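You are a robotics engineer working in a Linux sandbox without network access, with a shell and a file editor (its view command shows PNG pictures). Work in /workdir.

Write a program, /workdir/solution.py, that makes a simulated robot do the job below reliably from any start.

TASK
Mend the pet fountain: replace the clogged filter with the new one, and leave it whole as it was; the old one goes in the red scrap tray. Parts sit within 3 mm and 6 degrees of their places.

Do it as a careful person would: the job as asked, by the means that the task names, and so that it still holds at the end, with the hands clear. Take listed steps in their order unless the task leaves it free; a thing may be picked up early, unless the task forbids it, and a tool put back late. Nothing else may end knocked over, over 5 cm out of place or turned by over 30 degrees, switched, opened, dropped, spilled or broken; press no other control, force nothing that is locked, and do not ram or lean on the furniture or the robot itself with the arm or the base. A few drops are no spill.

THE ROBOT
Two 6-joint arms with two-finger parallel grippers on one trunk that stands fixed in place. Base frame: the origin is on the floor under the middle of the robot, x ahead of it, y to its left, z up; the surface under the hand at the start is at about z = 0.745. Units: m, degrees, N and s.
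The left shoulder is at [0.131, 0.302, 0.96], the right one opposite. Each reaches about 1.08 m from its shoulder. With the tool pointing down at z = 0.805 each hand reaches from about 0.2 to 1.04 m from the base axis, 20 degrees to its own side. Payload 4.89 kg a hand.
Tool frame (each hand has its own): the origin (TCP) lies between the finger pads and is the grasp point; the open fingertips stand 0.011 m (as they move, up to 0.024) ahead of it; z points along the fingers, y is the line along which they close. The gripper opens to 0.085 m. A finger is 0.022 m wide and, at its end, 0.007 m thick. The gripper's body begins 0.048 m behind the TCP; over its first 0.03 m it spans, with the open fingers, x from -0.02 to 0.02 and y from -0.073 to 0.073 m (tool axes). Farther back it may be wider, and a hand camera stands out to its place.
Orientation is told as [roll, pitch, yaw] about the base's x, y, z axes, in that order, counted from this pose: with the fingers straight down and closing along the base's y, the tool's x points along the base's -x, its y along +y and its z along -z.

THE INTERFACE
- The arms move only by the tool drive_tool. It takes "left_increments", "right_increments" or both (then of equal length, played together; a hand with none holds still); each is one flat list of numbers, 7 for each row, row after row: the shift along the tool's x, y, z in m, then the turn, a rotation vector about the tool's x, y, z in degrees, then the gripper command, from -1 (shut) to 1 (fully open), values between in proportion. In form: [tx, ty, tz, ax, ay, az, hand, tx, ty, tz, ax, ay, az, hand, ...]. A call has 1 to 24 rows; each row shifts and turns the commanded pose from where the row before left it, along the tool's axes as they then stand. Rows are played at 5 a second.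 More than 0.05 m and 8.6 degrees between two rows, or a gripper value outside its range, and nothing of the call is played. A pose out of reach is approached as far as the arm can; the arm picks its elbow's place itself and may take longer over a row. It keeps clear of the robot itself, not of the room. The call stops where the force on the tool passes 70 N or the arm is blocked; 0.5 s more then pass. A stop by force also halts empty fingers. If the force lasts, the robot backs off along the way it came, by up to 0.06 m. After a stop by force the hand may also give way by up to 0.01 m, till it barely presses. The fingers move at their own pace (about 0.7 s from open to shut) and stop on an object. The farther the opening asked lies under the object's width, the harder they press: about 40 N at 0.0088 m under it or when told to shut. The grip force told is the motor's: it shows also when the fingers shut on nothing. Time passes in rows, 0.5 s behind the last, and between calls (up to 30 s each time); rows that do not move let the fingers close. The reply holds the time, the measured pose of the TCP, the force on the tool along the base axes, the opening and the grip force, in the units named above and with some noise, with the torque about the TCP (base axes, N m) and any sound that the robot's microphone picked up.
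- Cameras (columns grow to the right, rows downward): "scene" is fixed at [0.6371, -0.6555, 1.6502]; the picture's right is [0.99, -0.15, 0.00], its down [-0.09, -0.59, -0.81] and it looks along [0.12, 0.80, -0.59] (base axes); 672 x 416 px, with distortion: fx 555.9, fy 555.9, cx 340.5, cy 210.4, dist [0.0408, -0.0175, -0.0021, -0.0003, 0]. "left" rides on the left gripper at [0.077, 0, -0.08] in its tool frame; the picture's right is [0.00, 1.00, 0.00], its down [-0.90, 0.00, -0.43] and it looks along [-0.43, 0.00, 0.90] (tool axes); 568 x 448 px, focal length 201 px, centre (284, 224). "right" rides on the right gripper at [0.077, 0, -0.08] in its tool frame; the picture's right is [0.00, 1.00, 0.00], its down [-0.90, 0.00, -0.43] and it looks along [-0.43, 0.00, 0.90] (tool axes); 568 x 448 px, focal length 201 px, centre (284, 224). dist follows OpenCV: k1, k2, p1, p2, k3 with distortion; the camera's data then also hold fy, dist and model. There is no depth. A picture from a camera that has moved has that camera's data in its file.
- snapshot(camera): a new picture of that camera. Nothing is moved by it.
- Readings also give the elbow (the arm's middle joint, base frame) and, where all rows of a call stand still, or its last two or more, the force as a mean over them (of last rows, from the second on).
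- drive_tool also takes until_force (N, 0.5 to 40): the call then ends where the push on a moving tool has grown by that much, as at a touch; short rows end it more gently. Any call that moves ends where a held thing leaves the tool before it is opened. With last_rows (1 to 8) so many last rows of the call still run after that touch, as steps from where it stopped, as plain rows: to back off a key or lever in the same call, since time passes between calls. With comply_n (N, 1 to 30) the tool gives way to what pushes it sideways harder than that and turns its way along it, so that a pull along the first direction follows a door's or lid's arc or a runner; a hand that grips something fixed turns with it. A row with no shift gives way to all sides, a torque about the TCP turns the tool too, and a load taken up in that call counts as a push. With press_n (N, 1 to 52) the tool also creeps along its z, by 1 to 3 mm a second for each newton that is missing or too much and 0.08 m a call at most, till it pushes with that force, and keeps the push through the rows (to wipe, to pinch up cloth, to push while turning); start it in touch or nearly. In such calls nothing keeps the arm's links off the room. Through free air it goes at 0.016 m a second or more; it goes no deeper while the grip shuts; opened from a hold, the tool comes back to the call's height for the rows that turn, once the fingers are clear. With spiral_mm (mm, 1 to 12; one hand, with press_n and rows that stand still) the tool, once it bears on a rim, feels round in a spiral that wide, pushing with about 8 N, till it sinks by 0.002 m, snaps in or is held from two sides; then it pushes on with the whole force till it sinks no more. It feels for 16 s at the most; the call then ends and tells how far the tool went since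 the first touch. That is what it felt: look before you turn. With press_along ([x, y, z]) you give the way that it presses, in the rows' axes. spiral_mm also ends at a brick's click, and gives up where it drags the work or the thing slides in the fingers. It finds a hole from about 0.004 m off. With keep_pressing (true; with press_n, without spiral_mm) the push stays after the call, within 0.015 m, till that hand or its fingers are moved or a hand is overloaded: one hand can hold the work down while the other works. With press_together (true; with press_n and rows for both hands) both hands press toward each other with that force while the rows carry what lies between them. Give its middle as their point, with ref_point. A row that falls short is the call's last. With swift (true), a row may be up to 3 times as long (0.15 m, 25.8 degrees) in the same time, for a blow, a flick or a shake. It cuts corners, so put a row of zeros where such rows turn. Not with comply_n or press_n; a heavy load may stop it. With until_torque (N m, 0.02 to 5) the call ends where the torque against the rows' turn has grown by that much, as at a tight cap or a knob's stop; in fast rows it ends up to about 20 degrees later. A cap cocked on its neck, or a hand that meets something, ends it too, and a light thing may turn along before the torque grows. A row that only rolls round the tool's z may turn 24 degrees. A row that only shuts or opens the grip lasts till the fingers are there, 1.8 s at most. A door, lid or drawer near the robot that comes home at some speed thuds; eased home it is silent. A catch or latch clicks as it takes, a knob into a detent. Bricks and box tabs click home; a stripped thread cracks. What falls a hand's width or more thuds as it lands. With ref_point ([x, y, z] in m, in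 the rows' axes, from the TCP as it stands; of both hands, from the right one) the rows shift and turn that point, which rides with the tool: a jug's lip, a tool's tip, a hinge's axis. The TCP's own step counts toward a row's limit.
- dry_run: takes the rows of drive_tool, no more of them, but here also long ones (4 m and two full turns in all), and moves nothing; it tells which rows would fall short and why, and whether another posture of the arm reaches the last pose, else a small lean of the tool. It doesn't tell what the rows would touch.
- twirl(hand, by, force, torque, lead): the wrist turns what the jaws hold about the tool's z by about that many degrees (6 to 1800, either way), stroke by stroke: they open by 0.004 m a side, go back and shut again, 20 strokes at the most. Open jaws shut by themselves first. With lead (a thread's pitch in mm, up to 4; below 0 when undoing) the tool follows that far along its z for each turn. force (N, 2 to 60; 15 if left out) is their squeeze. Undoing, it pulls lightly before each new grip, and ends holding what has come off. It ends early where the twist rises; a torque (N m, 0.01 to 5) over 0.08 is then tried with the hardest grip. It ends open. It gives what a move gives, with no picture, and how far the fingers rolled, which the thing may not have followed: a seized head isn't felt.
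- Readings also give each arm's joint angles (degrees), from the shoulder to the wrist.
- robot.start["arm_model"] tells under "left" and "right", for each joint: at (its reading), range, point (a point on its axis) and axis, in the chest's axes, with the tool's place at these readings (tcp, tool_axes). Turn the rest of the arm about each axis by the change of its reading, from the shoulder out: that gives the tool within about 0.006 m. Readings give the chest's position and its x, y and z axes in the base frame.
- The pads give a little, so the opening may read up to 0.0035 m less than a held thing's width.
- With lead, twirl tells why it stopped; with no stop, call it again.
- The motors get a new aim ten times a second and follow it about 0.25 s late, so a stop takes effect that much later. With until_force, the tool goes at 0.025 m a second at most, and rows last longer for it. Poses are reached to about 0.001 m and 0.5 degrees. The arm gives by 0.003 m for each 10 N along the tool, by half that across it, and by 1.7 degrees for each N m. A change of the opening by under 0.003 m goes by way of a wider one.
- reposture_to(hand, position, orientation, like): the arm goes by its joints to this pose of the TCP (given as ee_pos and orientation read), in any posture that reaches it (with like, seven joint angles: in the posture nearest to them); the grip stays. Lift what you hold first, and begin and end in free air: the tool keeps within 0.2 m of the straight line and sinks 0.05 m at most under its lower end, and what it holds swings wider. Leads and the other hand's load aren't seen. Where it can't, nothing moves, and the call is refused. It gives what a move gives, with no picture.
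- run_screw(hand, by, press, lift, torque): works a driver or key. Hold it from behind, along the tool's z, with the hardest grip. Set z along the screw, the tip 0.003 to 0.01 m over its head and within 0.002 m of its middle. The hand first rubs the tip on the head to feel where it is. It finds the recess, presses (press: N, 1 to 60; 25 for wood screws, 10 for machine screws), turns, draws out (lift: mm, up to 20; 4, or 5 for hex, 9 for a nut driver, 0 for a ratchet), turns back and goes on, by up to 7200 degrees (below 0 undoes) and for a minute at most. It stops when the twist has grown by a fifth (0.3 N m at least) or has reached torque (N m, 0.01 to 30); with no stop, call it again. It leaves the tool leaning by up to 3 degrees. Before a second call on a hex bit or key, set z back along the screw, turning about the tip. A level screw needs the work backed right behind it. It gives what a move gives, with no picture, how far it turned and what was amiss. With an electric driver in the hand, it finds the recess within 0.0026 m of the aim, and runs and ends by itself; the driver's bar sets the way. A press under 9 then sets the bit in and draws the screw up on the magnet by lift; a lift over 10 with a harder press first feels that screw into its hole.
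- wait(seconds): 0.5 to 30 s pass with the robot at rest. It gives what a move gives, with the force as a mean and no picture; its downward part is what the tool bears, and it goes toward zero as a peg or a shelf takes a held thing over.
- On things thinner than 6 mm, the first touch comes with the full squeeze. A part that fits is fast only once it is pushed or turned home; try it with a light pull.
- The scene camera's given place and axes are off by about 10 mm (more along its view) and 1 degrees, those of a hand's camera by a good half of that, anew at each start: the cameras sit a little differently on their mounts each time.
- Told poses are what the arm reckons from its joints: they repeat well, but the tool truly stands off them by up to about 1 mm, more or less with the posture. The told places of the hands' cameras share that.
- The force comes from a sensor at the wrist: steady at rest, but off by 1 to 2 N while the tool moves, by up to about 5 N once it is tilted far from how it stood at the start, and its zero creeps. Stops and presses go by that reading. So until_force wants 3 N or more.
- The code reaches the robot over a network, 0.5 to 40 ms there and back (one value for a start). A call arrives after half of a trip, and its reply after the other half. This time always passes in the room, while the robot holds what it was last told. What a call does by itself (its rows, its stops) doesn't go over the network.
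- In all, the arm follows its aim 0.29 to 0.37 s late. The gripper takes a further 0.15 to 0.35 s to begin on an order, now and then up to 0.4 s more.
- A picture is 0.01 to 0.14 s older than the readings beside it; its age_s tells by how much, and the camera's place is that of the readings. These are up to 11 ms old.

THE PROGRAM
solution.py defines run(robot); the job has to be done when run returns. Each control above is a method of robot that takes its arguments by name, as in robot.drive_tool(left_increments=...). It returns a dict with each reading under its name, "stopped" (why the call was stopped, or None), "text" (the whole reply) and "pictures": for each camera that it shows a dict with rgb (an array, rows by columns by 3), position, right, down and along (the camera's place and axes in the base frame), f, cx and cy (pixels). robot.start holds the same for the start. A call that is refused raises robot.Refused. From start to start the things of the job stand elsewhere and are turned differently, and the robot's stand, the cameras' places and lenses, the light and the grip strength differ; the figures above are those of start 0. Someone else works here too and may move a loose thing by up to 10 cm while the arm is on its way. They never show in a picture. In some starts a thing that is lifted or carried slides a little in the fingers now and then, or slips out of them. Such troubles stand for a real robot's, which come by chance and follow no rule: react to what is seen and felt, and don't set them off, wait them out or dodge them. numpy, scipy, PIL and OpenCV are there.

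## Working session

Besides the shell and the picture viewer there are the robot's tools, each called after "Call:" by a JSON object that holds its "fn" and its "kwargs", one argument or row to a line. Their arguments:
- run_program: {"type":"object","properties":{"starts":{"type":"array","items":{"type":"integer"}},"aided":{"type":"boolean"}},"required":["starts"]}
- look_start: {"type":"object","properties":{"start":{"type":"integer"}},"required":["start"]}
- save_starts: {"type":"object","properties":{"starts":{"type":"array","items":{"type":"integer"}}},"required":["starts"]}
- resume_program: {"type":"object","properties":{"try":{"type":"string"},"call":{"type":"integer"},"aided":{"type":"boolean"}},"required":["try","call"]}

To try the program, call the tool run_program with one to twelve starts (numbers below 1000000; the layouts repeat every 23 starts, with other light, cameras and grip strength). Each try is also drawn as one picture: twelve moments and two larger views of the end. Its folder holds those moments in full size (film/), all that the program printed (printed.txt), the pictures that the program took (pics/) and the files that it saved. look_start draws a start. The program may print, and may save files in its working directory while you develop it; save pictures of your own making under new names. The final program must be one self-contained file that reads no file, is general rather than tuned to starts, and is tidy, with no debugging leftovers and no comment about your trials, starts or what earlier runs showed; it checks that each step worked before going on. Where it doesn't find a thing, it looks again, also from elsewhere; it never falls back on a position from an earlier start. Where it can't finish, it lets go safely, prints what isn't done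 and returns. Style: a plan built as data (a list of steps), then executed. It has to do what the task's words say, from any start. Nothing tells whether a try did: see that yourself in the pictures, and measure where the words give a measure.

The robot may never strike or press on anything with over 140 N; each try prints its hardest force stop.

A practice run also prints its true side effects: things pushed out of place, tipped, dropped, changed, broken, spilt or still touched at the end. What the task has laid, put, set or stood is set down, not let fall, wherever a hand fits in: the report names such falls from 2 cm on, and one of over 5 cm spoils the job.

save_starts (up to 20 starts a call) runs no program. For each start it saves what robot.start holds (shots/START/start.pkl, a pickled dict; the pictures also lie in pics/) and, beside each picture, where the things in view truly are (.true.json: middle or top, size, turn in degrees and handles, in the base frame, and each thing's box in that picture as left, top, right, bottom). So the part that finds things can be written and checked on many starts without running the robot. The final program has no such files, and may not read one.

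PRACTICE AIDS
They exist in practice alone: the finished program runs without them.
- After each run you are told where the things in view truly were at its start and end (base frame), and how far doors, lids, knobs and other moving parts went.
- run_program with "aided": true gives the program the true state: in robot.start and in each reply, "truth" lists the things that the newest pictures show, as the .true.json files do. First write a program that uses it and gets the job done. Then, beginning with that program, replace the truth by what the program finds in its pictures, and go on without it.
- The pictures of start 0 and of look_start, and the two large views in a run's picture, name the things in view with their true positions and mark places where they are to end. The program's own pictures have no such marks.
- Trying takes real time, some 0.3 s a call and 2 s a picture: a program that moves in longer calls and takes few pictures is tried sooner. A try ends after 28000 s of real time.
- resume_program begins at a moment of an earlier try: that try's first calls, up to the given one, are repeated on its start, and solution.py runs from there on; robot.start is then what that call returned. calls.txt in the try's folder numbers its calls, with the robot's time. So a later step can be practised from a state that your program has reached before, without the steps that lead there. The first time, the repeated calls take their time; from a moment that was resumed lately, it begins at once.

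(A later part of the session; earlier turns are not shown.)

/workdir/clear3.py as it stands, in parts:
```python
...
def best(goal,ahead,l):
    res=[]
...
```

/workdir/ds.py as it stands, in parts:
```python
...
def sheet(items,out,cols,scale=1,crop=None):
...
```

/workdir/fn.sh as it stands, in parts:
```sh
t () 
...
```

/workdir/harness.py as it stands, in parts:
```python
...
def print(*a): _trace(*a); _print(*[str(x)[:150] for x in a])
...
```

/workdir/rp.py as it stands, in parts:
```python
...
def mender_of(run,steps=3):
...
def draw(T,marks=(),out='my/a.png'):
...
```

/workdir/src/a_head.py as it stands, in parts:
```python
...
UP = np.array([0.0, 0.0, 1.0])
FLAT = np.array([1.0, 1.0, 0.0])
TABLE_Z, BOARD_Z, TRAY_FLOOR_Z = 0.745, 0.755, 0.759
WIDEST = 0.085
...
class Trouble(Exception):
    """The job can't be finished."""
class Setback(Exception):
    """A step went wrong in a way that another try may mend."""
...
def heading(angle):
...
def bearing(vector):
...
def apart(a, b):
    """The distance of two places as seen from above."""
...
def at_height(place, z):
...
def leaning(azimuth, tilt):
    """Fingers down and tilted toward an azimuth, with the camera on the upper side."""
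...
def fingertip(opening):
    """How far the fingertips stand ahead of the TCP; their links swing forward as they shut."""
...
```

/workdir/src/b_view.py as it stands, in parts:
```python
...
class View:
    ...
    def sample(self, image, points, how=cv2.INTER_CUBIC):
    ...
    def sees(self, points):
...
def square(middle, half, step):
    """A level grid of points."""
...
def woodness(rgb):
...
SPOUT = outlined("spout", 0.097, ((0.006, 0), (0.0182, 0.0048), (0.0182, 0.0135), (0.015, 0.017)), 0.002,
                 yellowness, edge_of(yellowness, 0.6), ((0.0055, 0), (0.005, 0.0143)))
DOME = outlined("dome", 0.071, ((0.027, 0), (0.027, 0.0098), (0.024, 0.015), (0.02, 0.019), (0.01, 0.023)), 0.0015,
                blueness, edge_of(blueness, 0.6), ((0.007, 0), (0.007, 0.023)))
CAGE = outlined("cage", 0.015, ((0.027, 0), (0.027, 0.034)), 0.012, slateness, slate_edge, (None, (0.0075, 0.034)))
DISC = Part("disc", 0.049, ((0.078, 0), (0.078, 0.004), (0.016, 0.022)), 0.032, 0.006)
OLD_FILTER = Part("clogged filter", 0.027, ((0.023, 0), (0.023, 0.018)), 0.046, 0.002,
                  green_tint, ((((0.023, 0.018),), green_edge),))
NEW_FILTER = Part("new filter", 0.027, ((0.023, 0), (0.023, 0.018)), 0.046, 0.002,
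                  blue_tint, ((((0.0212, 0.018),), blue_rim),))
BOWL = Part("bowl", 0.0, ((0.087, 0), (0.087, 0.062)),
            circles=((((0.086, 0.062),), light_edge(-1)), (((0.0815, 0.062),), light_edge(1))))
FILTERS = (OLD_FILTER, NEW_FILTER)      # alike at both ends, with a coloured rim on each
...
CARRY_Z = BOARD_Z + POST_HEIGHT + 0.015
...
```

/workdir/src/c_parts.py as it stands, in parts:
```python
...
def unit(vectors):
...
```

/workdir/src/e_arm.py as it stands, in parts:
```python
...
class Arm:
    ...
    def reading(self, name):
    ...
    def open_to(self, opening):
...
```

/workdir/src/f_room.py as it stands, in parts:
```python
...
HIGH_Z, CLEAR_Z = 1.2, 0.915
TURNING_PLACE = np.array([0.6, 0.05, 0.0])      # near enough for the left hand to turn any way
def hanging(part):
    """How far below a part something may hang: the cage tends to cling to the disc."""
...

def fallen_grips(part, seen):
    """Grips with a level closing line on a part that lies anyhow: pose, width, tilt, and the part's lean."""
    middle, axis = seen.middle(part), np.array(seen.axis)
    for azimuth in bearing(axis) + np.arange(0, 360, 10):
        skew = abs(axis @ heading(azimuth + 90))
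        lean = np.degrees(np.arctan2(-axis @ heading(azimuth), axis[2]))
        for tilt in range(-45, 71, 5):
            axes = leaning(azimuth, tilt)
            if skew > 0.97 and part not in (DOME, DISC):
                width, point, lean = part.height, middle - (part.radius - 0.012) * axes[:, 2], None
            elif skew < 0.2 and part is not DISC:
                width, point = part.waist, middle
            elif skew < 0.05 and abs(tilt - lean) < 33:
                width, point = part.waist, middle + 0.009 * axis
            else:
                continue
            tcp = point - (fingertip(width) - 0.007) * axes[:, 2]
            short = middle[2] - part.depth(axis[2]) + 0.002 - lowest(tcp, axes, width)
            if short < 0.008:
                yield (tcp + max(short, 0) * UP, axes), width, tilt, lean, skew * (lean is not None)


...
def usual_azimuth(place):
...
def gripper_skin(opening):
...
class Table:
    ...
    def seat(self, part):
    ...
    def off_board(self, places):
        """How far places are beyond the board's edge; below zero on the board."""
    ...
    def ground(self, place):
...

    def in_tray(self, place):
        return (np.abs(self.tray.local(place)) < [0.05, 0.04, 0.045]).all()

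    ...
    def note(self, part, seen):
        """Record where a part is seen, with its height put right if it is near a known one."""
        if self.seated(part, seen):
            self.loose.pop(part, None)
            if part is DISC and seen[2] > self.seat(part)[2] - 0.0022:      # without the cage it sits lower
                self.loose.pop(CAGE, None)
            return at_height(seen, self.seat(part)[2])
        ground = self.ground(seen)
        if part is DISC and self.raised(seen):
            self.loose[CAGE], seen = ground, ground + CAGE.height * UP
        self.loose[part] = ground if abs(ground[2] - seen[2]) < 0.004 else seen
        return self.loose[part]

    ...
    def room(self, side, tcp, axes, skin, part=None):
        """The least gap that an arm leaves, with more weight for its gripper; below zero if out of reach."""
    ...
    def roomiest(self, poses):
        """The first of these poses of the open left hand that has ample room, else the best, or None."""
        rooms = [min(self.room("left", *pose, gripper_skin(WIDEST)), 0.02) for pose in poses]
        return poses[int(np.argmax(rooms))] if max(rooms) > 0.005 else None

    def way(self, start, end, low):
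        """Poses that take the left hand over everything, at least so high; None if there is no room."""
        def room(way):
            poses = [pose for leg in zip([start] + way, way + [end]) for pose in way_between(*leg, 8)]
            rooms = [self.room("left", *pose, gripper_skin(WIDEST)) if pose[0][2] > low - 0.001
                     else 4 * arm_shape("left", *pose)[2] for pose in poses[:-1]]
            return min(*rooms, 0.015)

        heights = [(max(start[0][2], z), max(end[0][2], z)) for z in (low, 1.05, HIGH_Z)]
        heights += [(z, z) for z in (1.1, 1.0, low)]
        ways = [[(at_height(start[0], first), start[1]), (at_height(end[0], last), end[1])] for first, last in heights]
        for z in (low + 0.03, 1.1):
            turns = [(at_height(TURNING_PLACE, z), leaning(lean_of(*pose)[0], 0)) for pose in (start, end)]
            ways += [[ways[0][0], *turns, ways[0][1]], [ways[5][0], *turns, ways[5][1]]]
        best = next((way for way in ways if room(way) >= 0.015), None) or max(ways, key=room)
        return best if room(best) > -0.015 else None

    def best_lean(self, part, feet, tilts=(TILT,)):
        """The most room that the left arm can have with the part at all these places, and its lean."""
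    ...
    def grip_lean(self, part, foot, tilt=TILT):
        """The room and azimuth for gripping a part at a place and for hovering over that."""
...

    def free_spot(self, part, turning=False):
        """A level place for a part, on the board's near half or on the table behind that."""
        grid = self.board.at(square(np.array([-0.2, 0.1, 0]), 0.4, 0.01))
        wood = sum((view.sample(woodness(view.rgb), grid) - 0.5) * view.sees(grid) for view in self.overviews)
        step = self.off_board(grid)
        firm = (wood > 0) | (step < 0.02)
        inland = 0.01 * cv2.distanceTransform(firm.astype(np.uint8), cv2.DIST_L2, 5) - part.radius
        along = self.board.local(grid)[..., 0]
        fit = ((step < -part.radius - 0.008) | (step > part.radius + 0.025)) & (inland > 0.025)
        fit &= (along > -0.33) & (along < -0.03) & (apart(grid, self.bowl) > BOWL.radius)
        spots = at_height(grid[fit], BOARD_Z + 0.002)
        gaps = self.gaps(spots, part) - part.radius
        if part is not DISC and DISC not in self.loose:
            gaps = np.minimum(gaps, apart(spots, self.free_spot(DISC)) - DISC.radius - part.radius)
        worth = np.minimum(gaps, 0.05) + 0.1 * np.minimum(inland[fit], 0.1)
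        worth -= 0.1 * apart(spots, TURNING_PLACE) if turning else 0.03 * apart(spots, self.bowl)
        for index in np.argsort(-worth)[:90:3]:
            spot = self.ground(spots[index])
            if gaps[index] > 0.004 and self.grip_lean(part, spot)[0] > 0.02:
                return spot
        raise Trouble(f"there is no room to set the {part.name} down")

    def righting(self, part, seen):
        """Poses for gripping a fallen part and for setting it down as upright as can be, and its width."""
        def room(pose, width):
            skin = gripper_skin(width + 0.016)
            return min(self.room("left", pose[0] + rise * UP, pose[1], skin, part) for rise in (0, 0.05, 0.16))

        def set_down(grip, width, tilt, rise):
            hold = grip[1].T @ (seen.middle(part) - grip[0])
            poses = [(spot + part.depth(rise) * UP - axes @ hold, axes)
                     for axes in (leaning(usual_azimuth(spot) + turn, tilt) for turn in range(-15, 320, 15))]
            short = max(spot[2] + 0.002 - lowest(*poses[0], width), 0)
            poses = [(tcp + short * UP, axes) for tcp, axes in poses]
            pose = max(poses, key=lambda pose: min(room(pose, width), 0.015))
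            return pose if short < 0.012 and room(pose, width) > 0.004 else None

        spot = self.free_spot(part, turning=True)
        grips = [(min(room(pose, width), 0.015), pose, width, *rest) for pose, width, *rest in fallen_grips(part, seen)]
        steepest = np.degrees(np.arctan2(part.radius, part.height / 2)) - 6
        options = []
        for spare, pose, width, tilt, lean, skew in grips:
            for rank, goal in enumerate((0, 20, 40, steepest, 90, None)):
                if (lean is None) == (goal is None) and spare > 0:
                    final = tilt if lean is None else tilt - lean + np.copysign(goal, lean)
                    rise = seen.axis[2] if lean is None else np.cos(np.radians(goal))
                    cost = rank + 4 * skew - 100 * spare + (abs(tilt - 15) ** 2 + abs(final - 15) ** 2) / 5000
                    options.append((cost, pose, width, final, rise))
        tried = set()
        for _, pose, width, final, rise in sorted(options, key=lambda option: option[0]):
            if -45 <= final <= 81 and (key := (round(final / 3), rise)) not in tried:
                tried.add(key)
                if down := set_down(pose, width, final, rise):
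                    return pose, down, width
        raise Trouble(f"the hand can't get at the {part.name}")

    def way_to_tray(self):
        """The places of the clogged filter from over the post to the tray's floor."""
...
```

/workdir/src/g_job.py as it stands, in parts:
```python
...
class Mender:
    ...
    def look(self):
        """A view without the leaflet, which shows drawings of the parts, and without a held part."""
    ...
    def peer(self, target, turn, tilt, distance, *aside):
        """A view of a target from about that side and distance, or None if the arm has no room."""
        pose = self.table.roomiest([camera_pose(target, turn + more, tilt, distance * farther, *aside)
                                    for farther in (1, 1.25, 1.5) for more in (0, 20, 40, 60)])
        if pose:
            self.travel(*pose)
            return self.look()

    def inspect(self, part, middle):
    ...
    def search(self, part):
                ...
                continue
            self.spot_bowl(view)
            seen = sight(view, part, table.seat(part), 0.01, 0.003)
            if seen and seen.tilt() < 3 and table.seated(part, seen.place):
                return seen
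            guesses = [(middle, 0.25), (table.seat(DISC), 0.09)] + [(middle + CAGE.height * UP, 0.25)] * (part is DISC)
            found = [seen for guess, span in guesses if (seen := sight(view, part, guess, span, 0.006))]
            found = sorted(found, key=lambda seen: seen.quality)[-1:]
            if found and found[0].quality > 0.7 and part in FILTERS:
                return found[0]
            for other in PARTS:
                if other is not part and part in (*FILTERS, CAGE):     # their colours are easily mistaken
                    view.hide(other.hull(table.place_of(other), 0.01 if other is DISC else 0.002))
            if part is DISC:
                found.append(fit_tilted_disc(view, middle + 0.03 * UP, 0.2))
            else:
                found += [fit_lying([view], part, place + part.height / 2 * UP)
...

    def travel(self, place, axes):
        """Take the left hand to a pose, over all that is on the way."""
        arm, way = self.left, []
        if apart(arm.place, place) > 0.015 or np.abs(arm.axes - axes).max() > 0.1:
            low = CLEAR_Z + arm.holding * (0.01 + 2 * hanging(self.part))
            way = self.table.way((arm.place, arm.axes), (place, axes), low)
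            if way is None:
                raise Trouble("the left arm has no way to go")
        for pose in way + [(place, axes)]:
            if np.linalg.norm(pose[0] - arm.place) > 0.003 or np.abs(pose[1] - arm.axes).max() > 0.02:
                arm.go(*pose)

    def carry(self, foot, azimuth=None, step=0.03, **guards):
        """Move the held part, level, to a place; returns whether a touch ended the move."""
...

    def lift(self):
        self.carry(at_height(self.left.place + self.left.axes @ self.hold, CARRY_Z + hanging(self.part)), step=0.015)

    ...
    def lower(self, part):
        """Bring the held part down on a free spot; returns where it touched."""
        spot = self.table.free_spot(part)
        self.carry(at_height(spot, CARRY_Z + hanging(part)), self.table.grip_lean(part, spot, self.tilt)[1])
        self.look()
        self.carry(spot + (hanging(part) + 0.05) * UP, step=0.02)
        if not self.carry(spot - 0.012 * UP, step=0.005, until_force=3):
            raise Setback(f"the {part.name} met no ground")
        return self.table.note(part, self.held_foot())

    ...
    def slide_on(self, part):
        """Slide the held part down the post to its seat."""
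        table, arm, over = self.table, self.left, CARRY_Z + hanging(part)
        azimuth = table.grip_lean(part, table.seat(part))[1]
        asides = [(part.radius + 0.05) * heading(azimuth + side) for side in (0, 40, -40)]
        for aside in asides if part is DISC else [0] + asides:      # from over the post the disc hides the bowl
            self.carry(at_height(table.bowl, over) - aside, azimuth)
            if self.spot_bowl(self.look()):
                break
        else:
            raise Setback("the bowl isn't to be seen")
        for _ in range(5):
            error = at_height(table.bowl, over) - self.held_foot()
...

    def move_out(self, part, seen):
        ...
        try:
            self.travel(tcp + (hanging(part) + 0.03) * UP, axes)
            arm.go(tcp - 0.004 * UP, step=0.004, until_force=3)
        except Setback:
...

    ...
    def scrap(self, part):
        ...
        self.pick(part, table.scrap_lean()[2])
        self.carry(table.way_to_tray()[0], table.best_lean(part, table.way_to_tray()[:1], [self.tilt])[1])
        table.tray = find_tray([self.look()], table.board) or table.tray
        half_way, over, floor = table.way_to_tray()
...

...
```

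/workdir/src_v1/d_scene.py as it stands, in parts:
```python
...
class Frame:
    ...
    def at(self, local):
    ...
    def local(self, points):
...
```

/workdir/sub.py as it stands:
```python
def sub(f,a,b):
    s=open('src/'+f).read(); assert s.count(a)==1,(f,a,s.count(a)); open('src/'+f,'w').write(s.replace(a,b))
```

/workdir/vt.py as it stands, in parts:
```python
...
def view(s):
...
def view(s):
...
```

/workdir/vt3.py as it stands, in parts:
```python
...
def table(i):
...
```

View /workdir/my/a.png

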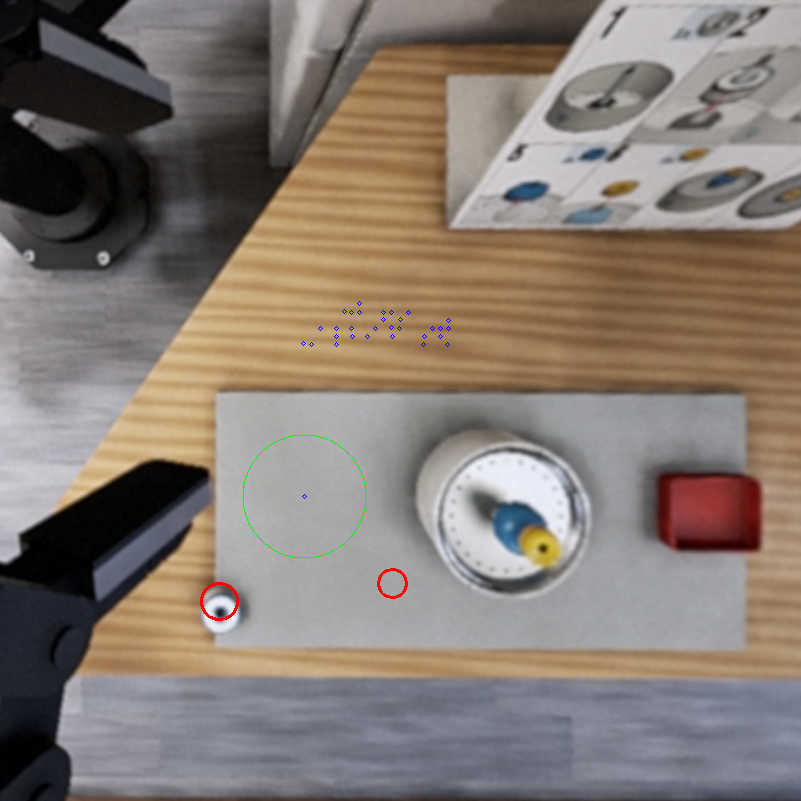

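```bash
cd /workdir; . ./fn.sh; t 027_start52 62 97 160; python tj.py 027_start52 "blue fountain dome" 88 97 | cut -c1-220
```

```text
 62 99.3 l take_off(dome)/pick(dome)/descend(dome) [0.8808, 0.2324, 0.8527] F [-0.2, 0.0, 1.2] w 0.076 0.1 {'until_force': 6} 
 sight dome [0.884 0.233 0.828] 0.015 -> (([0.8836, 0.2338, 0.8279]), 0.99, 0.0)
 64 101.5 l take_off(dome)/pick(dome)/grasp(dome)/open_to [0.8807, 0.2323, 0.8528] F [0.2, 0.5, 0.7] w 0.0524 24.7 
 65 103.0 l take_off(dome)/pick(dome)/lift/carry [0.8808, 0.2324, 0.8996] F [0.4, 0.4, 0.2] w 0.0524 24.6 
 66 105.6 l take_off(dome)/lower(dome)/carry [0.8768, 0.065, 0.9006] F [-0.5, 0.8, 0.2] w 0.0597 0.0 !heard: thud
 67 106.9 l take_off(dome)/lower(dome)/carry/open_to [0.8768, 0.0649, 0.9006] F [-0.6, 0.9, 0.1] w 0.0756 0.1 
Again: take off the dome, as INJECT.
 68 107.8 l recover(dome)/stand_up(dome)/search(dome)/search(dome)/peer/travel [0.8767, 0.0648, 0.9145] F [0.0, 0.8, -0.6] w 0.0756 0.1 
 69 109.1 l recover(dome)/stand_up(dome)/search(dome)/search(dome)/peer/travel [0.8258, 0.0552, 1.0048] F [-0.6, 0.9, -0.2] w 0.0756 0.1 
 sight bowl [0.884 0.233 0.757] 0.01 -> (([0.8837, 0.2334, 0.7565]), 0.98, 0.0)
 sight dome [0.884 0.233 0.828] 0.01 -> None
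 sight dome [0.88 0.066 0.755] 0.25 -> (([0.8781, 0.0848, 0.754 ]), 1.0, 0.0)
 sight dome [0.884 0.233 0.806] 0.09 -> None
 71 112.2 l recover(dome)/stand_up(dome)/search(dome)/search(dome)/inspect(dome)/peer/travel [0.8446, 0.0772, 0.9148] F [-0.8, -0.2, 0.5] w 0.0756 0.2 
 72 113.3 l recover(dome)/stand_up(dome)/search(dome)/search(dome)/inspect(dome)/peer/travel [0.8449, 0.077, 0.8501] F [0.1, 0.0, 0.5] w 0.0756 0.0 
 74 114.5 l recover(dome)/stand_up(dome)/search(dome)/search(dome)/inspect(dome)/peer/travel [0.8442, 0.0774, 0.9144] F [-0.4, 0.5, -0.5] w 0.0756 0.0 
 75 116.5 l recover(dome)/stand_up(dome)/search(dome)/search(dome)/inspect(dome)/peer/travel [0.787, 0.1492, 0.9155] F [0.2, 0.2, -0.3] w 0.0756 0.1 
 76 117.8 l recover(dome)/stand_up(dome)/search(dome)/search(dome)/inspect(dome)/peer/travel [0.787, 0.1492, 0.8229] F [0.0, -0.2, 0.1] w 0.0756 0.1 
 78 119.2 l recover(dome)/stand_up(dome)/search(dome)/search(dome)/inspect(dome)/peer/travel [0.7867, 0.1492, 0.9148] F [0.6, -0.2, -0.7] w 0.0756 0.2 
 79 121.2 l recover(dome)/stand_up(dome)/search(dome)/search(dome)/inspect(dome)/peer/travel [0.7511, 0.0563, 0.9152] F [-0.1, 1.0, 0.6] w 0.0756 0.1 
 80 122.5 l recover(dome)/stand_up(dome)/search(dome)/search(dome)/inspect(dome)/peer/travel [0.7516, 0.056, 0.7986] F [0.2, 0.4, 0.9] w 0.0756 0.1 
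 SEEN dome true [0.878, 0.085, 0.766] r 148 tilt 0
Stopped, as the left arm has no way to go. Not done: take off the dome; take off the disc; take off the cage; lay the clogged filter in the scrap tray; fit the 
 82 124.1 l withdraw [0.7516, 0.0559, 0.9138] F [-0.2, 0.5, 0.7] w 0.0756 0.2 
 83 127.0 l withdraw/put_leaflet_back/slide_leaflet/spot_leaflet/overlook/travel [0.4632, 0.1865, 1.1992] F [1.1, 0.7, 0.1] w 0.0756 0.1 
 find_leaflet -> Frame(place=([0.6862, 0.6439, 0.745 ]), yaw=44.58508915278837)
 85 132.5 r withdraw/put_leaflet_back/slide_leaflet [0.4959, 0.4488, 0.9481] F [1.7, -1.5, -3.1] w 0.0498 0.0 
 86 133.6 r withdraw/put_leaflet_back/slide_leaflet [0.4973, 0.4489, 0.8993] F [1.2, -1.5, -2.9] w 0.0498 0.1 
 find_leaflet -> Frame(place=([0.6869, 0.6435, 0.745 ]), yaw=44.51370398198868)
 88 138.1 r withdraw/put_leaflet_back/slide_leaflet [0.5598, 0.481, 0.8607] F [1.1, -1.7, -3.2] w 0.0498 0.0 {'until_force': 6} 
 89 139.8 r withdraw/put_leaflet_back/slide_leaflet/open_to [0.5603, 0.4804, 0.8617] F [1.5, -1.3, -0.2] w 0.0027 31.1 
 90 143.0 r withdraw/put_leaflet_back/slide_leaflet [0.5857, 0.4232, 0.8614] F [0.1, 1.3, 0.3] w 0.003 31.3 {'until_force': 20} 
 91 146.3 r withdraw/put_leaflet_back/slide_leaflet [0.6115, 0.3677, 0.8614] F [-0.1, 2.0, 2.5] w 0.0027 31.5 {'until_force': 20} 
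 92 149.6 r withdraw/put_leaflet_back/slide_leaflet [0.638, 0.314, 0.8614] F [-0.4, 2.0, 2.5] w 0.0027 31.5 {'until_force': 20} 
 93 151.9 r withdraw/put_leaflet_back/slide_leaflet/open_to [0.6381, 0.3136, 0.8615] F [1.3, -1.8, -3.3] w 0.0505 0.1 
 94 153.6 r withdraw/put_leaflet_back/slide_leaflet [0.5872, 0.2657, 0.8972] F [1.6, -1.1, -3.4] w 0.0505 0.2 
 95 154.7 r withdraw/put_leaflet_back/slide_leaflet [0.5874, 0.2655, 0.9472] F [1.5, -1.0, -2.0] w 0.0505 0.1 
 96 159.0 r withdraw/put_leaflet_back/slide_leaflet [0.4195, -0.4194, 1.0506] F [-0.2, -0.2, -0.6] w 0.0505 0.0 
 find_leaflet -> Frame(place=([0.7135, 0.5051, 0.745 ]), yaw=60.194947949202884)
```

```bash
cd /workdir; python - <<'E'
from sub import sub
import re
s=open('src/f_room.py').read()
a=s.index('    def free_spot('); b=s.index('    def righting(')
s=s[:a]+'''    def free_spot(self, part, turning=False):
        """A level place for a part, on the board's near half or on the table round that."""
        grid = self.board.at(square(np.array([-0.2, 0.1, 0]), 0.4, 0.01))
        wood = sum((view.sample(woodness(view.rgb), grid) - 0.5) * view.sees(grid) for view in self.overviews)
        step, base = self.off_board(grid), min(part.radius, 0.035)
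        firm = (wood > 0) | (step < 0.02)
        inland = 0.01 * cv2.distanceTransform(firm.astype(np.uint8), cv2.DIST_L2, 5) - part.radius
        fit = ((step < -base - 0.008) | (step > part.radius + 0.02)) & (inland > base - part.radius + 0.025)
        fit &= (self.board.local(grid)[..., 0] < 0) & (apart(grid, self.bowl) > BOWL.radius)
        spots = at_height(grid[fit], BOARD_Z + 0.002)
        gaps = self.gaps(spots, part) - part.radius
        if part is not DISC and DISC not in self.loose:
            gaps = np.minimum(gaps, apart(spots, self.free_spot(DISC)) - DISC.radius - part.radius + 0.005)
        worth = np.minimum(gaps, 0.05) + 0.15 * np.minimum(inland[fit], 0.08)
        worth -= 0.1 * apart(spots, TURNING_PLACE) if turning else 0.03 * apart(spots, self.bowl)
        options = []
        for index in np.argsort(-worth):
            spot = self.ground(spots[index])
            if gaps[index] > 0.004 and all(apart(spot, other) > 0.02 for _, other in options):
                options.append((self.grip_lean(part, spot)[0], spot))
                if options[-1][0] > 0.02:
                    return spot
        if not options:
            raise Trouble(f"there is no room to set the {part.name} down")
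        return max(options, key=lambda option: option[0])[1]

'''+s[b:]
open('src/f_room.py','w').write(s)
sub('f_room.py','''        rooms = [min(self.room("left", *pose, gripper_skin(WIDEST)), 0.02) for pose in poses]
''','''        rooms = [min(0.02, *(self.room("left", at_height(tcp, z), axes, gripper_skin(WIDEST))
                             for z in (tcp[2], max(tcp[2], CLEAR_Z)))) for tcp, axes in poses]
''')
sub('g_job.py','''        if pose:
            self.travel(*pose)
            return self.look()
''','''        if pose and self.way_to(*pose):
            self.travel(*pose)
            return self.look()
''')
sub('g_job.py','''    def travel(self, place, axes):
        """Take the left hand to a pose, over all that is on the way."""
        arm, way = self.left, []
        if apart(arm.place, place) > 0.015 or np.abs(arm.axes - axes).max() > 0.1:
            low = CLEAR_Z + arm.holding * (0.01 + 2 * hanging(self.part))
            way = self.table.way((arm.place, arm.axes), (place, axes), low)
            if way is None:
                raise Trouble("the left arm has no way to go")
        for pose in way + [(place, axes)]:
''','''    def way_to(self, place, axes):
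        arm = self.left
        if apart(arm.place, place) < 0.015 and np.abs(arm.axes - axes).max() < 0.1:
            return [(place, axes)]
        low = CLEAR_Z + arm.holding * (0.01 + 2 * hanging(self.part))
        return self.table.way((arm.place, arm.axes), (place, axes), low)

    def travel(self, place, axes):
        """Take the left hand to a pose, over all that is on the way."""
        arm, way = self.left, self.way_to(place, axes)
        if not way:
            raise Setback("the left arm has no way to go")
        for pose in way:
''')
sub('f_room.py','''        return best if room(best) > -0.015 else None''','''        return best + [end] if room(best) > -0.015 else None''')
E
cat > g3.py <<'E'
from rp import *
ims=[]
for run in sys.argv[1:]:
    m=mender_of(run,3); T=m.table; t0=time.time()
    for p in (SPOUT,DOME,DISC,CAGE):
        T.loose[p]=T.free_spot(p); print(p.name,T.loose[p].round(3),np.round(T.grip_lean(p,T.loose[p]),3),end='; ')
    T.loose[CAGE]=T.loose[DISC]; T.loose.pop(NEW_FILTER); d=T.free_spot(DISC); print('2nd',d.round(3),np.round(T.grip_lean(DISC,d),3),round(time.time()-t0,1))
    draw(T,[(d,0.078,(0,255,0))]); ims.append((cv2.imread('my/a.png')[100:,:,::-1],run))
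ds.sheet(ims,'my/a.png',4,0.5)
E
python g3.py 027_start54 027_start51 027_start50 027_start52 026_start46 026_start42 026_start37 026_start39
```

```text
spout [0.962 0.047 0.755] [ 0.033 27.536]; dome [0.87  0.011 0.755] [0.075 8.221]; disc [0.735 0.088 0.755] [ 0.036 53.825]; cage [0.593 0.158 0.745] [ 0.027 63.832]; 2nd [0.586 0.179 0.745] [ 0.022 75.399] 2.4
spout [0.831 0.088 0.755] [ 0.07  11.683]; dome [0.93  0.074 0.755] [ 0.033 25.289]; disc [0.69  0.144 0.755] [ 0.036 46.343]; cage [0.76  0.356 0.745] [  0.021 144.807]; 2nd [0.591 0.271 0.745] [ 0.02  64.357] 0.5
spout [0.829 0.089 0.755] [ 0.071 11.72 ]; dome [0.73  0.174 0.755] [ 0.031 26.818]; disc [0.603 0.272 0.745] [ 0.02  64.787]; cage [0.751 0.35  0.745] [  0.024 144.256]; 2nd [0.702 0.018 0.755] [0.063 2.956] 0.4
spout [0.739 0.179 0.755] [ 0.032 30.438]; dome [0.88  0.066 0.755] [ 0.042 11.628]; disc [0.604 0.271 0.745] [ 0.021 64.677]; cage [0.753 0.349 0.745] [  0.024 154.113]; 2nd [0.717 0.03  0.755] [0.061 4.343] 0.4
spout [0.782 0.294 0.755] [ 0.032 25.124]; dome [0.69  0.259 0.755] [ 0.077 20.673]; disc [0.556 0.337 0.755] [ 0.085 25.504]; cage [0.464 0.472 0.745] [ 0.077 42.269]; 2nd [0.436 0.457 0.745] [ 0.075 40.69 ] 0.4
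spout [0.816 0.187 0.755] [ 0.065 17.862]; dome [0.724 0.463 0.745] [  0.031 183.665]; disc [0.646 0.243 0.755] [ 0.085 18.215]; cage [0.632 0.399 0.745] [ 0.034 44.869]; 2nd [0.696 0.095 0.755] [0.085 7.914] 0.5
spout [0.959 0.048 0.755] [ 0.031 24.498]; dome [0.576 0.174 0.745] [ 0.029 64.512]; disc [0.718 0.104 0.755] [ 0.031 54.318]; cage [0.867 0.054 0.755] [ 0.054 10.627]; 2nd [ 0.825 -0.016  0.755] [0.074 5.286] 1.9
spout [0.732 0.201 0.755] [ 0.034 51.903]; dome [0.661 0.271 0.745] [  0.02  116.069]; disc [0.789 0.031 0.755] [0.08  6.906]; cage [0.759 0.356 0.745] [  0.021 144.786]; 2nd [0.633 0.087 0.755] [0.031 4.84 ] 0.8
```

View /workdir/my/a.png

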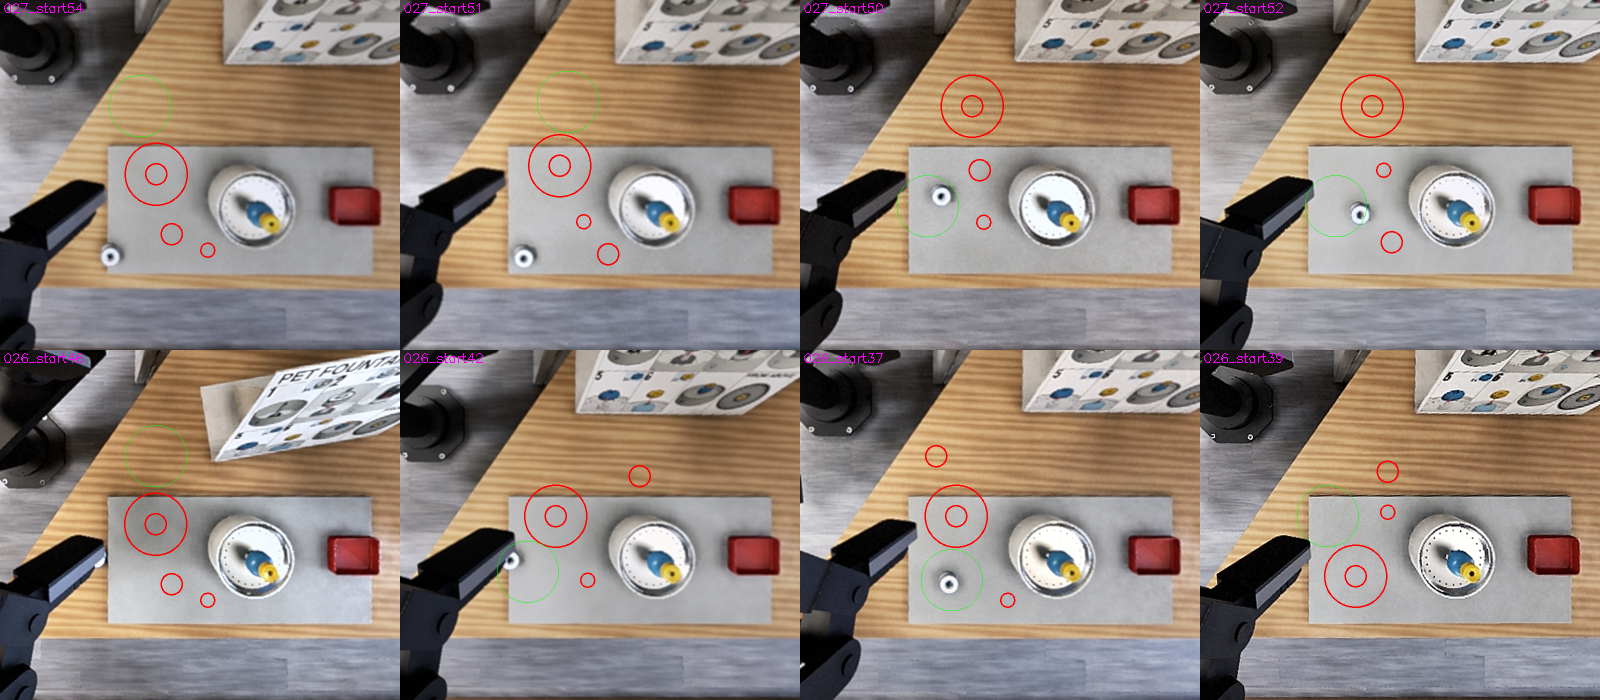

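```bash
cd /workdir; cat > g4.py <<'E'
from rp import *
m=mender_of('027_start52',3); T=m.table
for p in (SPOUT,DOME,DISC,CAGE,OLD_FILTER): T.loose[p]=np.array([0.3,0.8,0.755])
for part in (NEW_FILTER,CAGE):
 for r in (0.048,0.054) if part is NEW_FILTER else (0.052,):
  for ang in (0,90,180,270):
    foot=T.bowl+r*heading(ang)+0.004*UP; best={}
    for margin in (0.016,0.008):
      skin=gripper_skin(part.waist+margin)
      for az in np.arange(0,360,10):
        for tilt in range(-30,41,5):
          ax=leaning(az,tilt)
          for deep in (0.016,0.008):
            for off in (0,-0.006,0.006):
              tip=foot+(part.height-deep)*UP+off*heading(az); tcp=tip-fingertip(part.waist)*ax[:,2]
              g=T.gaps(tcp+skin@ax.T,part).min()
              k=(margin,deep,abs(off))
              if g>best.get(k,(0,))[0] and T.room('left',tcp,ax,np.empty((0,3)),part)>0.003: best[k]=(round(g,4),az,tilt,off)
    print(part.name,r,ang,{k:tuple(float(x) for x in v) for k,v in best.items()})
E
time python g4.py
```

```text
new filter 0.048 0 {(0.016, 0.008, 0): (0.0013, 180.0, -5.0, 0.0), (0.016, 0.008, 0.006): (0.0027, 180.0, 0.0, 0.006), (0.008, 0.008, 0.006): (0.0021, 180.0, 0.0, 0.006), (0.008, 0.008, 0): (0.0022, 180.0, -5.0, 0.0)}
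new filter 0.048 90 {(0.016, 0.008, 0.006): (0.0027, 270.0, 0.0, 0.006), (0.016, 0.008, 0): (0.0013, 90.0, 5.0, 0.0), (0.008, 0.008, 0.006): (0.0021, 270.0, 0.0, 0.006), (0.008, 0.008, 0): (0.0022, 270.0, -5.0, 0.0)}
new filter 0.048 180 {(0.016, 0.008, 0.006): (0.0027, 180.0, 0.0, -0.006), (0.016, 0.008, 0): (0.0013, 180.0, 5.0, 0.0), (0.008, 0.008, 0.006): (0.0021, 180.0, 0.0, -0.006), (0.008, 0.008, 0): (0.0022, 180.0, 5.0, 0.0)}
new filter 0.048 270 {(0.016, 0.008, 0): (0.0013, 90.0, -5.0, 0.0), (0.016, 0.008, 0.006): (0.0027, 270.0, 0.0, -0.006), (0.008, 0.008, 0.006): (0.0021, 270.0, 0.0, -0.006), (0.008, 0.008, 0): (0.0022, 270.0, 5.0, 0.0)}
new filter 0.054 0 {(0.016, 0.008, 0.006): (0.0013, 180.0, -5.0, 0.006), (0.008, 0.008, 0.006): (0.0022, 180.0, -5.0, 0.006)}
new filter 0.054 90 {(0.016, 0.008, 0.006): (0.0013, 90.0, 5.0, -0.006), (0.008, 0.008, 0.006): (0.0022, 270.0, -5.0, 0.006)}
new filter 0.054 180 {(0.016, 0.008, 0.006): (0.0013, 180.0, 5.0, -0.006), (0.008, 0.008, 0.006): (0.0022, 180.0, 5.0, -0.006)}
new filter 0.054 270 {(0.016, 0.008, 0.006): (0.0013, 90.0, -5.0, 0.006), (0.008, 0.008, 0.006): (0.0022, 270.0, 5.0, -0.006)}
cage 0.052 0 {(0.016, 0.016, 0.006): (0.0059, 180.0, -5.0, 0.006), (0.016, 0.008, 0.006): (0.0085, 180.0, -5.0, 0.006), (0.016, 0.008, 0): (0.004, 180.0, -10.0, 0.0), (0.016, 0.016, 0): (0.004, 180.0, -10.0, 0.0), (0.008, 0.016, 0.006): (0.0064, 180.0, -5.0, 0.006), (0.008, 0.008, 0.006): (0.01, 180.0, -5.0, 0.006), (0.008, 0.016, 0): (0.0052, 180.0, -10.0, 0.0), (0.008, 0.008, 0): (0.0058, 180.0, -10.0, 0.0)}
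cage 0.052 90 {(0.016, 0.016, 0.006): (0.0059, 90.0, 5.0, -0.006), (0.016, 0.008, 0.006): (0.0085, 270.0, -5.0, 0.006), (0.016, 0.016, 0): (0.004, 270.0, -10.0, 0.0), (0.016, 0.008, 0): (0.004, 270.0, -10.0, 0.0), (0.008, 0.016, 0.006): (0.0064, 270.0, -5.0, 0.006), (0.008, 0.008, 0.006): (0.01, 270.0, -5.0, 0.006), (0.008, 0.016, 0): (0.0052, 270.0, -10.0, 0.0), (0.008, 0.008, 0): (0.0058, 270.0, -10.0, 0.0)}
cage 0.052 180 {(0.016, 0.008, 0.006): (0.0085, 180.0, 5.0, -0.006), (0.016, 0.016, 0.006): (0.0059, 180.0, 5.0, -0.006), (0.016, 0.008, 0): (0.004, 180.0, 10.0, 0.0), (0.016, 0.016, 0): (0.004, 180.0, 10.0, 0.0), (0.008, 0.008, 0): (0.0058, 180.0, 10.0, 0.0), (0.008, 0.016, 0): (0.0052, 180.0, 10.0, 0.0), (0.008, 0.008, 0.006): (0.01, 180.0, 5.0, -0.006), (0.008, 0.016, 0.006): (0.0064, 180.0, 5.0, -0.006)}
cage 0.052 270 {(0.016, 0.008, 0.006): (0.0085, 270.0, 5.0, -0.006), (0.016, 0.016, 0.006): (0.0059, 90.0, -5.0, 0.006), (0.016, 0.008, 0): (0.004, 270.0, 10.0, 0.0), (0.016, 0.016, 0): (0.004, 270.0, 10.0, 0.0), (0.008, 0.008, 0.006): (0.01, 270.0, 5.0, -0.006), (0.008, 0.016, 0.006): (0.0064, 270.0, 5.0, -0.006), (0.008, 0.008, 0): (0.0058, 270.0, 10.0, 0.0), (0.008, 0.016, 0): (0.0052, 270.0, 10.0, 0.0)}
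real	0m42.017s
user	0m41.941s
sys	0m0.427s
```

```bash
cd /workdir; python - <<'E'
from sub import sub
s=open('src/f_room.py').read()
a=s.index('        spot = self.free_spot(part, turning=True)'); b=s.index('        tried = set()')
s=s[:a]+'''        spot, middle, shifts = self.free_spot(part, turning=True), seen.middle(part), [0.0]
        if self.in_bowl(middle):        # the hand fits in only near the post, and not deep
            higher = (part.height / 2 - 0.001) * round(seen.axis[2]) ** 2
            shifts.append(0.006 * unit(FLAT * (self.bowl - middle)) + higher * UP)
        steepest = np.degrees(np.arctan2(part.radius, part.height / 2)) - 6
        options = []
        for pose, width, tilt, lean, skew in (grip for shift in shifts for grip in fallen_grips(part, seen, shift)):
            if (spare := min(room(pose, width), 0.015)) <= 0:
                continue
            outcomes = [(8, tilt, seen.axis[2])]
            if lean is not None:
                outcomes += [(rank, tilt + (side * goal - lean + 180) % 360 - 180, np.cos(np.radians(goal)))
                             for rank, goal in enumerate((0, 20, 40, steepest, 90)) for side in (1, -1)
                             if goal < max(abs(lean) - 10, 1)]
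            for rank, final, rise in outcomes:
                cost = rank + 4 * skew - 100 * spare + ((tilt - 15) ** 2 + (final - 15) ** 2) / 5000
                options.append((cost, pose, width, final, rise))
'''+s[b:]
open('src/f_room.py','w').write(s)
sub('f_room.py','''def fallen_grips(part, seen):
    """Grips with a level closing line on a part that lies anyhow: pose, width, tilt, and the part's lean."""
    middle, axis = seen.middle(part), np.array(seen.axis)
    for azimuth in bearing(axis) + np.arange(0, 360, 10):''','''def fallen_grips(part, seen, shift):
    """Grips with a level closing line on a part that lies anyhow: pose, width, tilt, the part's lean and skew."""
    middle, axis = seen.middle(part), np.array(seen.axis)
    for azimuth in bearing(axis) + np.arange(0, 360, 10):''')
sub('f_room.py','''            tcp = point - (fingertip(width) - 0.007) * axes[:, 2]''','''            tcp = point + shift - (fingertip(width) - 0.007) * axes[:, 2]''')
sub('f_room.py','''    def in_tray(self, place):''','''    def in_bowl(self, place):
        return apart(place, self.bowl) < BOWL.radius and DISC in self.loose

    def in_tray(self, place):''')
sub('f_room.py','''        self.loose[part] = ground if abs(ground[2] - seen[2]) < 0.004 else seen''','''        self.loose[part] = ground if abs(ground[2] - seen[2]) < 0.004 and not self.in_bowl(seen) else seen''')
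sub('g_job.py','''            if found and found[0].quality > 0.7 and part in FILTERS:''','''            if part in FILTERS and found and found[0].quality > 0.7 and not table.in_bowl(found[0].place):''')
# checked carrying
sub('g_job.py','''    def way_to(self, place, axes):
        arm = self.left
        if apart(arm.place, place) < 0.015 and np.abs(arm.axes - axes).max() < 0.1:
            return [(place, axes)]
        low = CLEAR_Z + arm.holding * (0.01 + 2 * hanging(self.part))
        return self.table.way((arm.place, arm.axes), (place, axes), low)

    def travel(self, place, axes):
        """Take the left hand to a pose, over all that is on the way."""
        arm, way = self.left, self.way_to(place, axes)
''','''    def way_to(self, place, axes, low=CLEAR_Z):
        arm = self.left
        if apart(arm.place, place) < 0.015 and np.abs(arm.axes - axes).max() < 0.1:
            return [(place, axes)]
        return self.table.way((arm.place, arm.axes), (place, axes), low)

    def travel(self, place, axes, low=CLEAR_Z):
        """Take the left hand to a pose, over all that is on the way and at least so high."""
        arm, way = self.left, self.way_to(place, axes, low)
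''')
sub('g_job.py','''    def lift(self):
''','''    def bring(self, place, azimuth):
        """Take the lifted part to a place, still higher than the post."""
        axes = leaning(azimuth, self.tilt)
        tcp = at_height(place, CARRY_Z + hanging(self.part)) - axes @ self.hold
        self.travel(tcp, axes, tcp[2] - 0.003)

    def lift(self):
''')
sub('g_job.py','''        self.carry(at_height(spot, CARRY_Z + hanging(part)), self.table.grip_lean(part, spot, self.tilt)[1])
''','''        self.bring(spot, self.table.grip_lean(part, spot, self.tilt)[1])
''')
sub('g_job.py','''            self.carry(at_height(table.bowl, over) - aside, azimuth)
''','''            self.bring(table.bowl - aside, azimuth)
''')
sub('g_job.py','''        self.carry(table.way_to_tray()[0], table.best_lean(part, table.way_to_tray()[:1], [self.tilt])[1])
''','''        self.bring(table.way_to_tray()[0], table.best_lean(part, table.way_to_tray()[:1], [self.tilt])[1])
''')
sub('g_job.py','''            self.travel(tcp + (hanging(part) + 0.03) * UP, axes)
''','''            self.travel(tcp + (hanging(part) + 0.03) * UP, axes, CLEAR_Z + 0.01 + 2 * hanging(part))
''')
sub('f_room.py','''                options.append((self.grip_lean(part, spot)[0], spot))
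                if options[-1][0] > 0.02:
                    return spot
''','''                room, azimuth = self.grip_lean(part, spot)
                if room > 0.02 and azimuth < usual_azimuth(spot) + 60:
                    return spot
                options.append((min(room, 0.02), spot))
''')
E
cat > x_bowl.py <<'E'


# ---- experiment: let things fall over the bowl
RNG=np.random.default_rng()
TN={SPOUT:'yellow spout',DOME:'blue fountain dome',DISC:'drinking disc',CAGE:'filter cage',OLD_FILTER:'clogged filter',NEW_FILTER:'new filter'}
DROP=[OLD_FILTER,NEW_FILTER,CAGE,DISC,DOME,SPOUT]; DROP=[p for p,c in zip(DROP,(0.5,0.7,0.7,0.25,0.4,0.4)) if RNG.random()<c]
def drop(m,part):
    if part in DROP:
        DROP.remove(part); arm=m.left
        m.bring(m.table.bowl+RNG.uniform(0.012,0.085)*heading(RNG.uniform(150,320) if part is not OLD_FILTER else RNG.uniform(20,70)),m.table.grip_lean(part,m.table.seat(part),m.tilt)[1])
        arm.open_to(float(arm.reading('width'))+0.007); arm.open_to(arm.opening+0.02); arm.slipped=True
        raise Setback('INJECT')
_slide_on=Mender.slide_on; _pick=Mender.pick
def slide_on(m,part): drop(m,part); return _slide_on(m,part)
def pick(m,part,*a):
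    _pick(m,part,*a)
    if part is OLD_FILTER: drop(m,part)
Mender.slide_on=slide_on; Mender.pick=pick
E
sed -n '/^_search=/,$p' x_slip.py >> x_bowl.py; ./build.sh dev x_bowl.py; python g3.py 027_start54 027_start51 026_start42 026_start39
```

```text
1789 solution.py
spout [0.962 0.047 0.755] [ 0.033 27.536]; dome [0.87  0.011 0.755] [0.075 8.221]; disc [0.735 0.088 0.755] [ 0.036 53.825]; cage [0.593 0.158 0.745] [ 0.027 63.832]; 2nd [ 0.666 -0.153  0.745] [ 0.075 -8.388] 2.1
spout [0.831 0.088 0.755] [ 0.07  11.683]; dome [0.93  0.074 0.755] [ 0.033 25.289]; disc [0.69  0.144 0.755] [ 0.036 46.343]; cage [ 0.852 -0.004  0.755] [0.077 6.832]; 2nd [0.591 0.271 0.745] [ 0.02  64.357] 0.9
spout [0.816 0.187 0.755] [ 0.065 17.862]; dome [0.702 0.441 0.745] [ 0.032 91.895]; disc [0.646 0.243 0.755] [ 0.085 18.215]; cage [0.745 0.116 0.755] [ 0.074 11.085]; 2nd [0.696 0.095 0.755] [0.085 7.914] 0.3
spout [0.732 0.201 0.755] [ 0.034 51.903]; dome [0.951 0.081 0.755] [ 0.031 29.176]; disc [0.789 0.031 0.755] [0.08  6.906]; cage [0.604 0.228 0.745] [ 0.021 40.604]; 2nd [0.59  0.257 0.745] [ 0.024 72.868] 1.6
```

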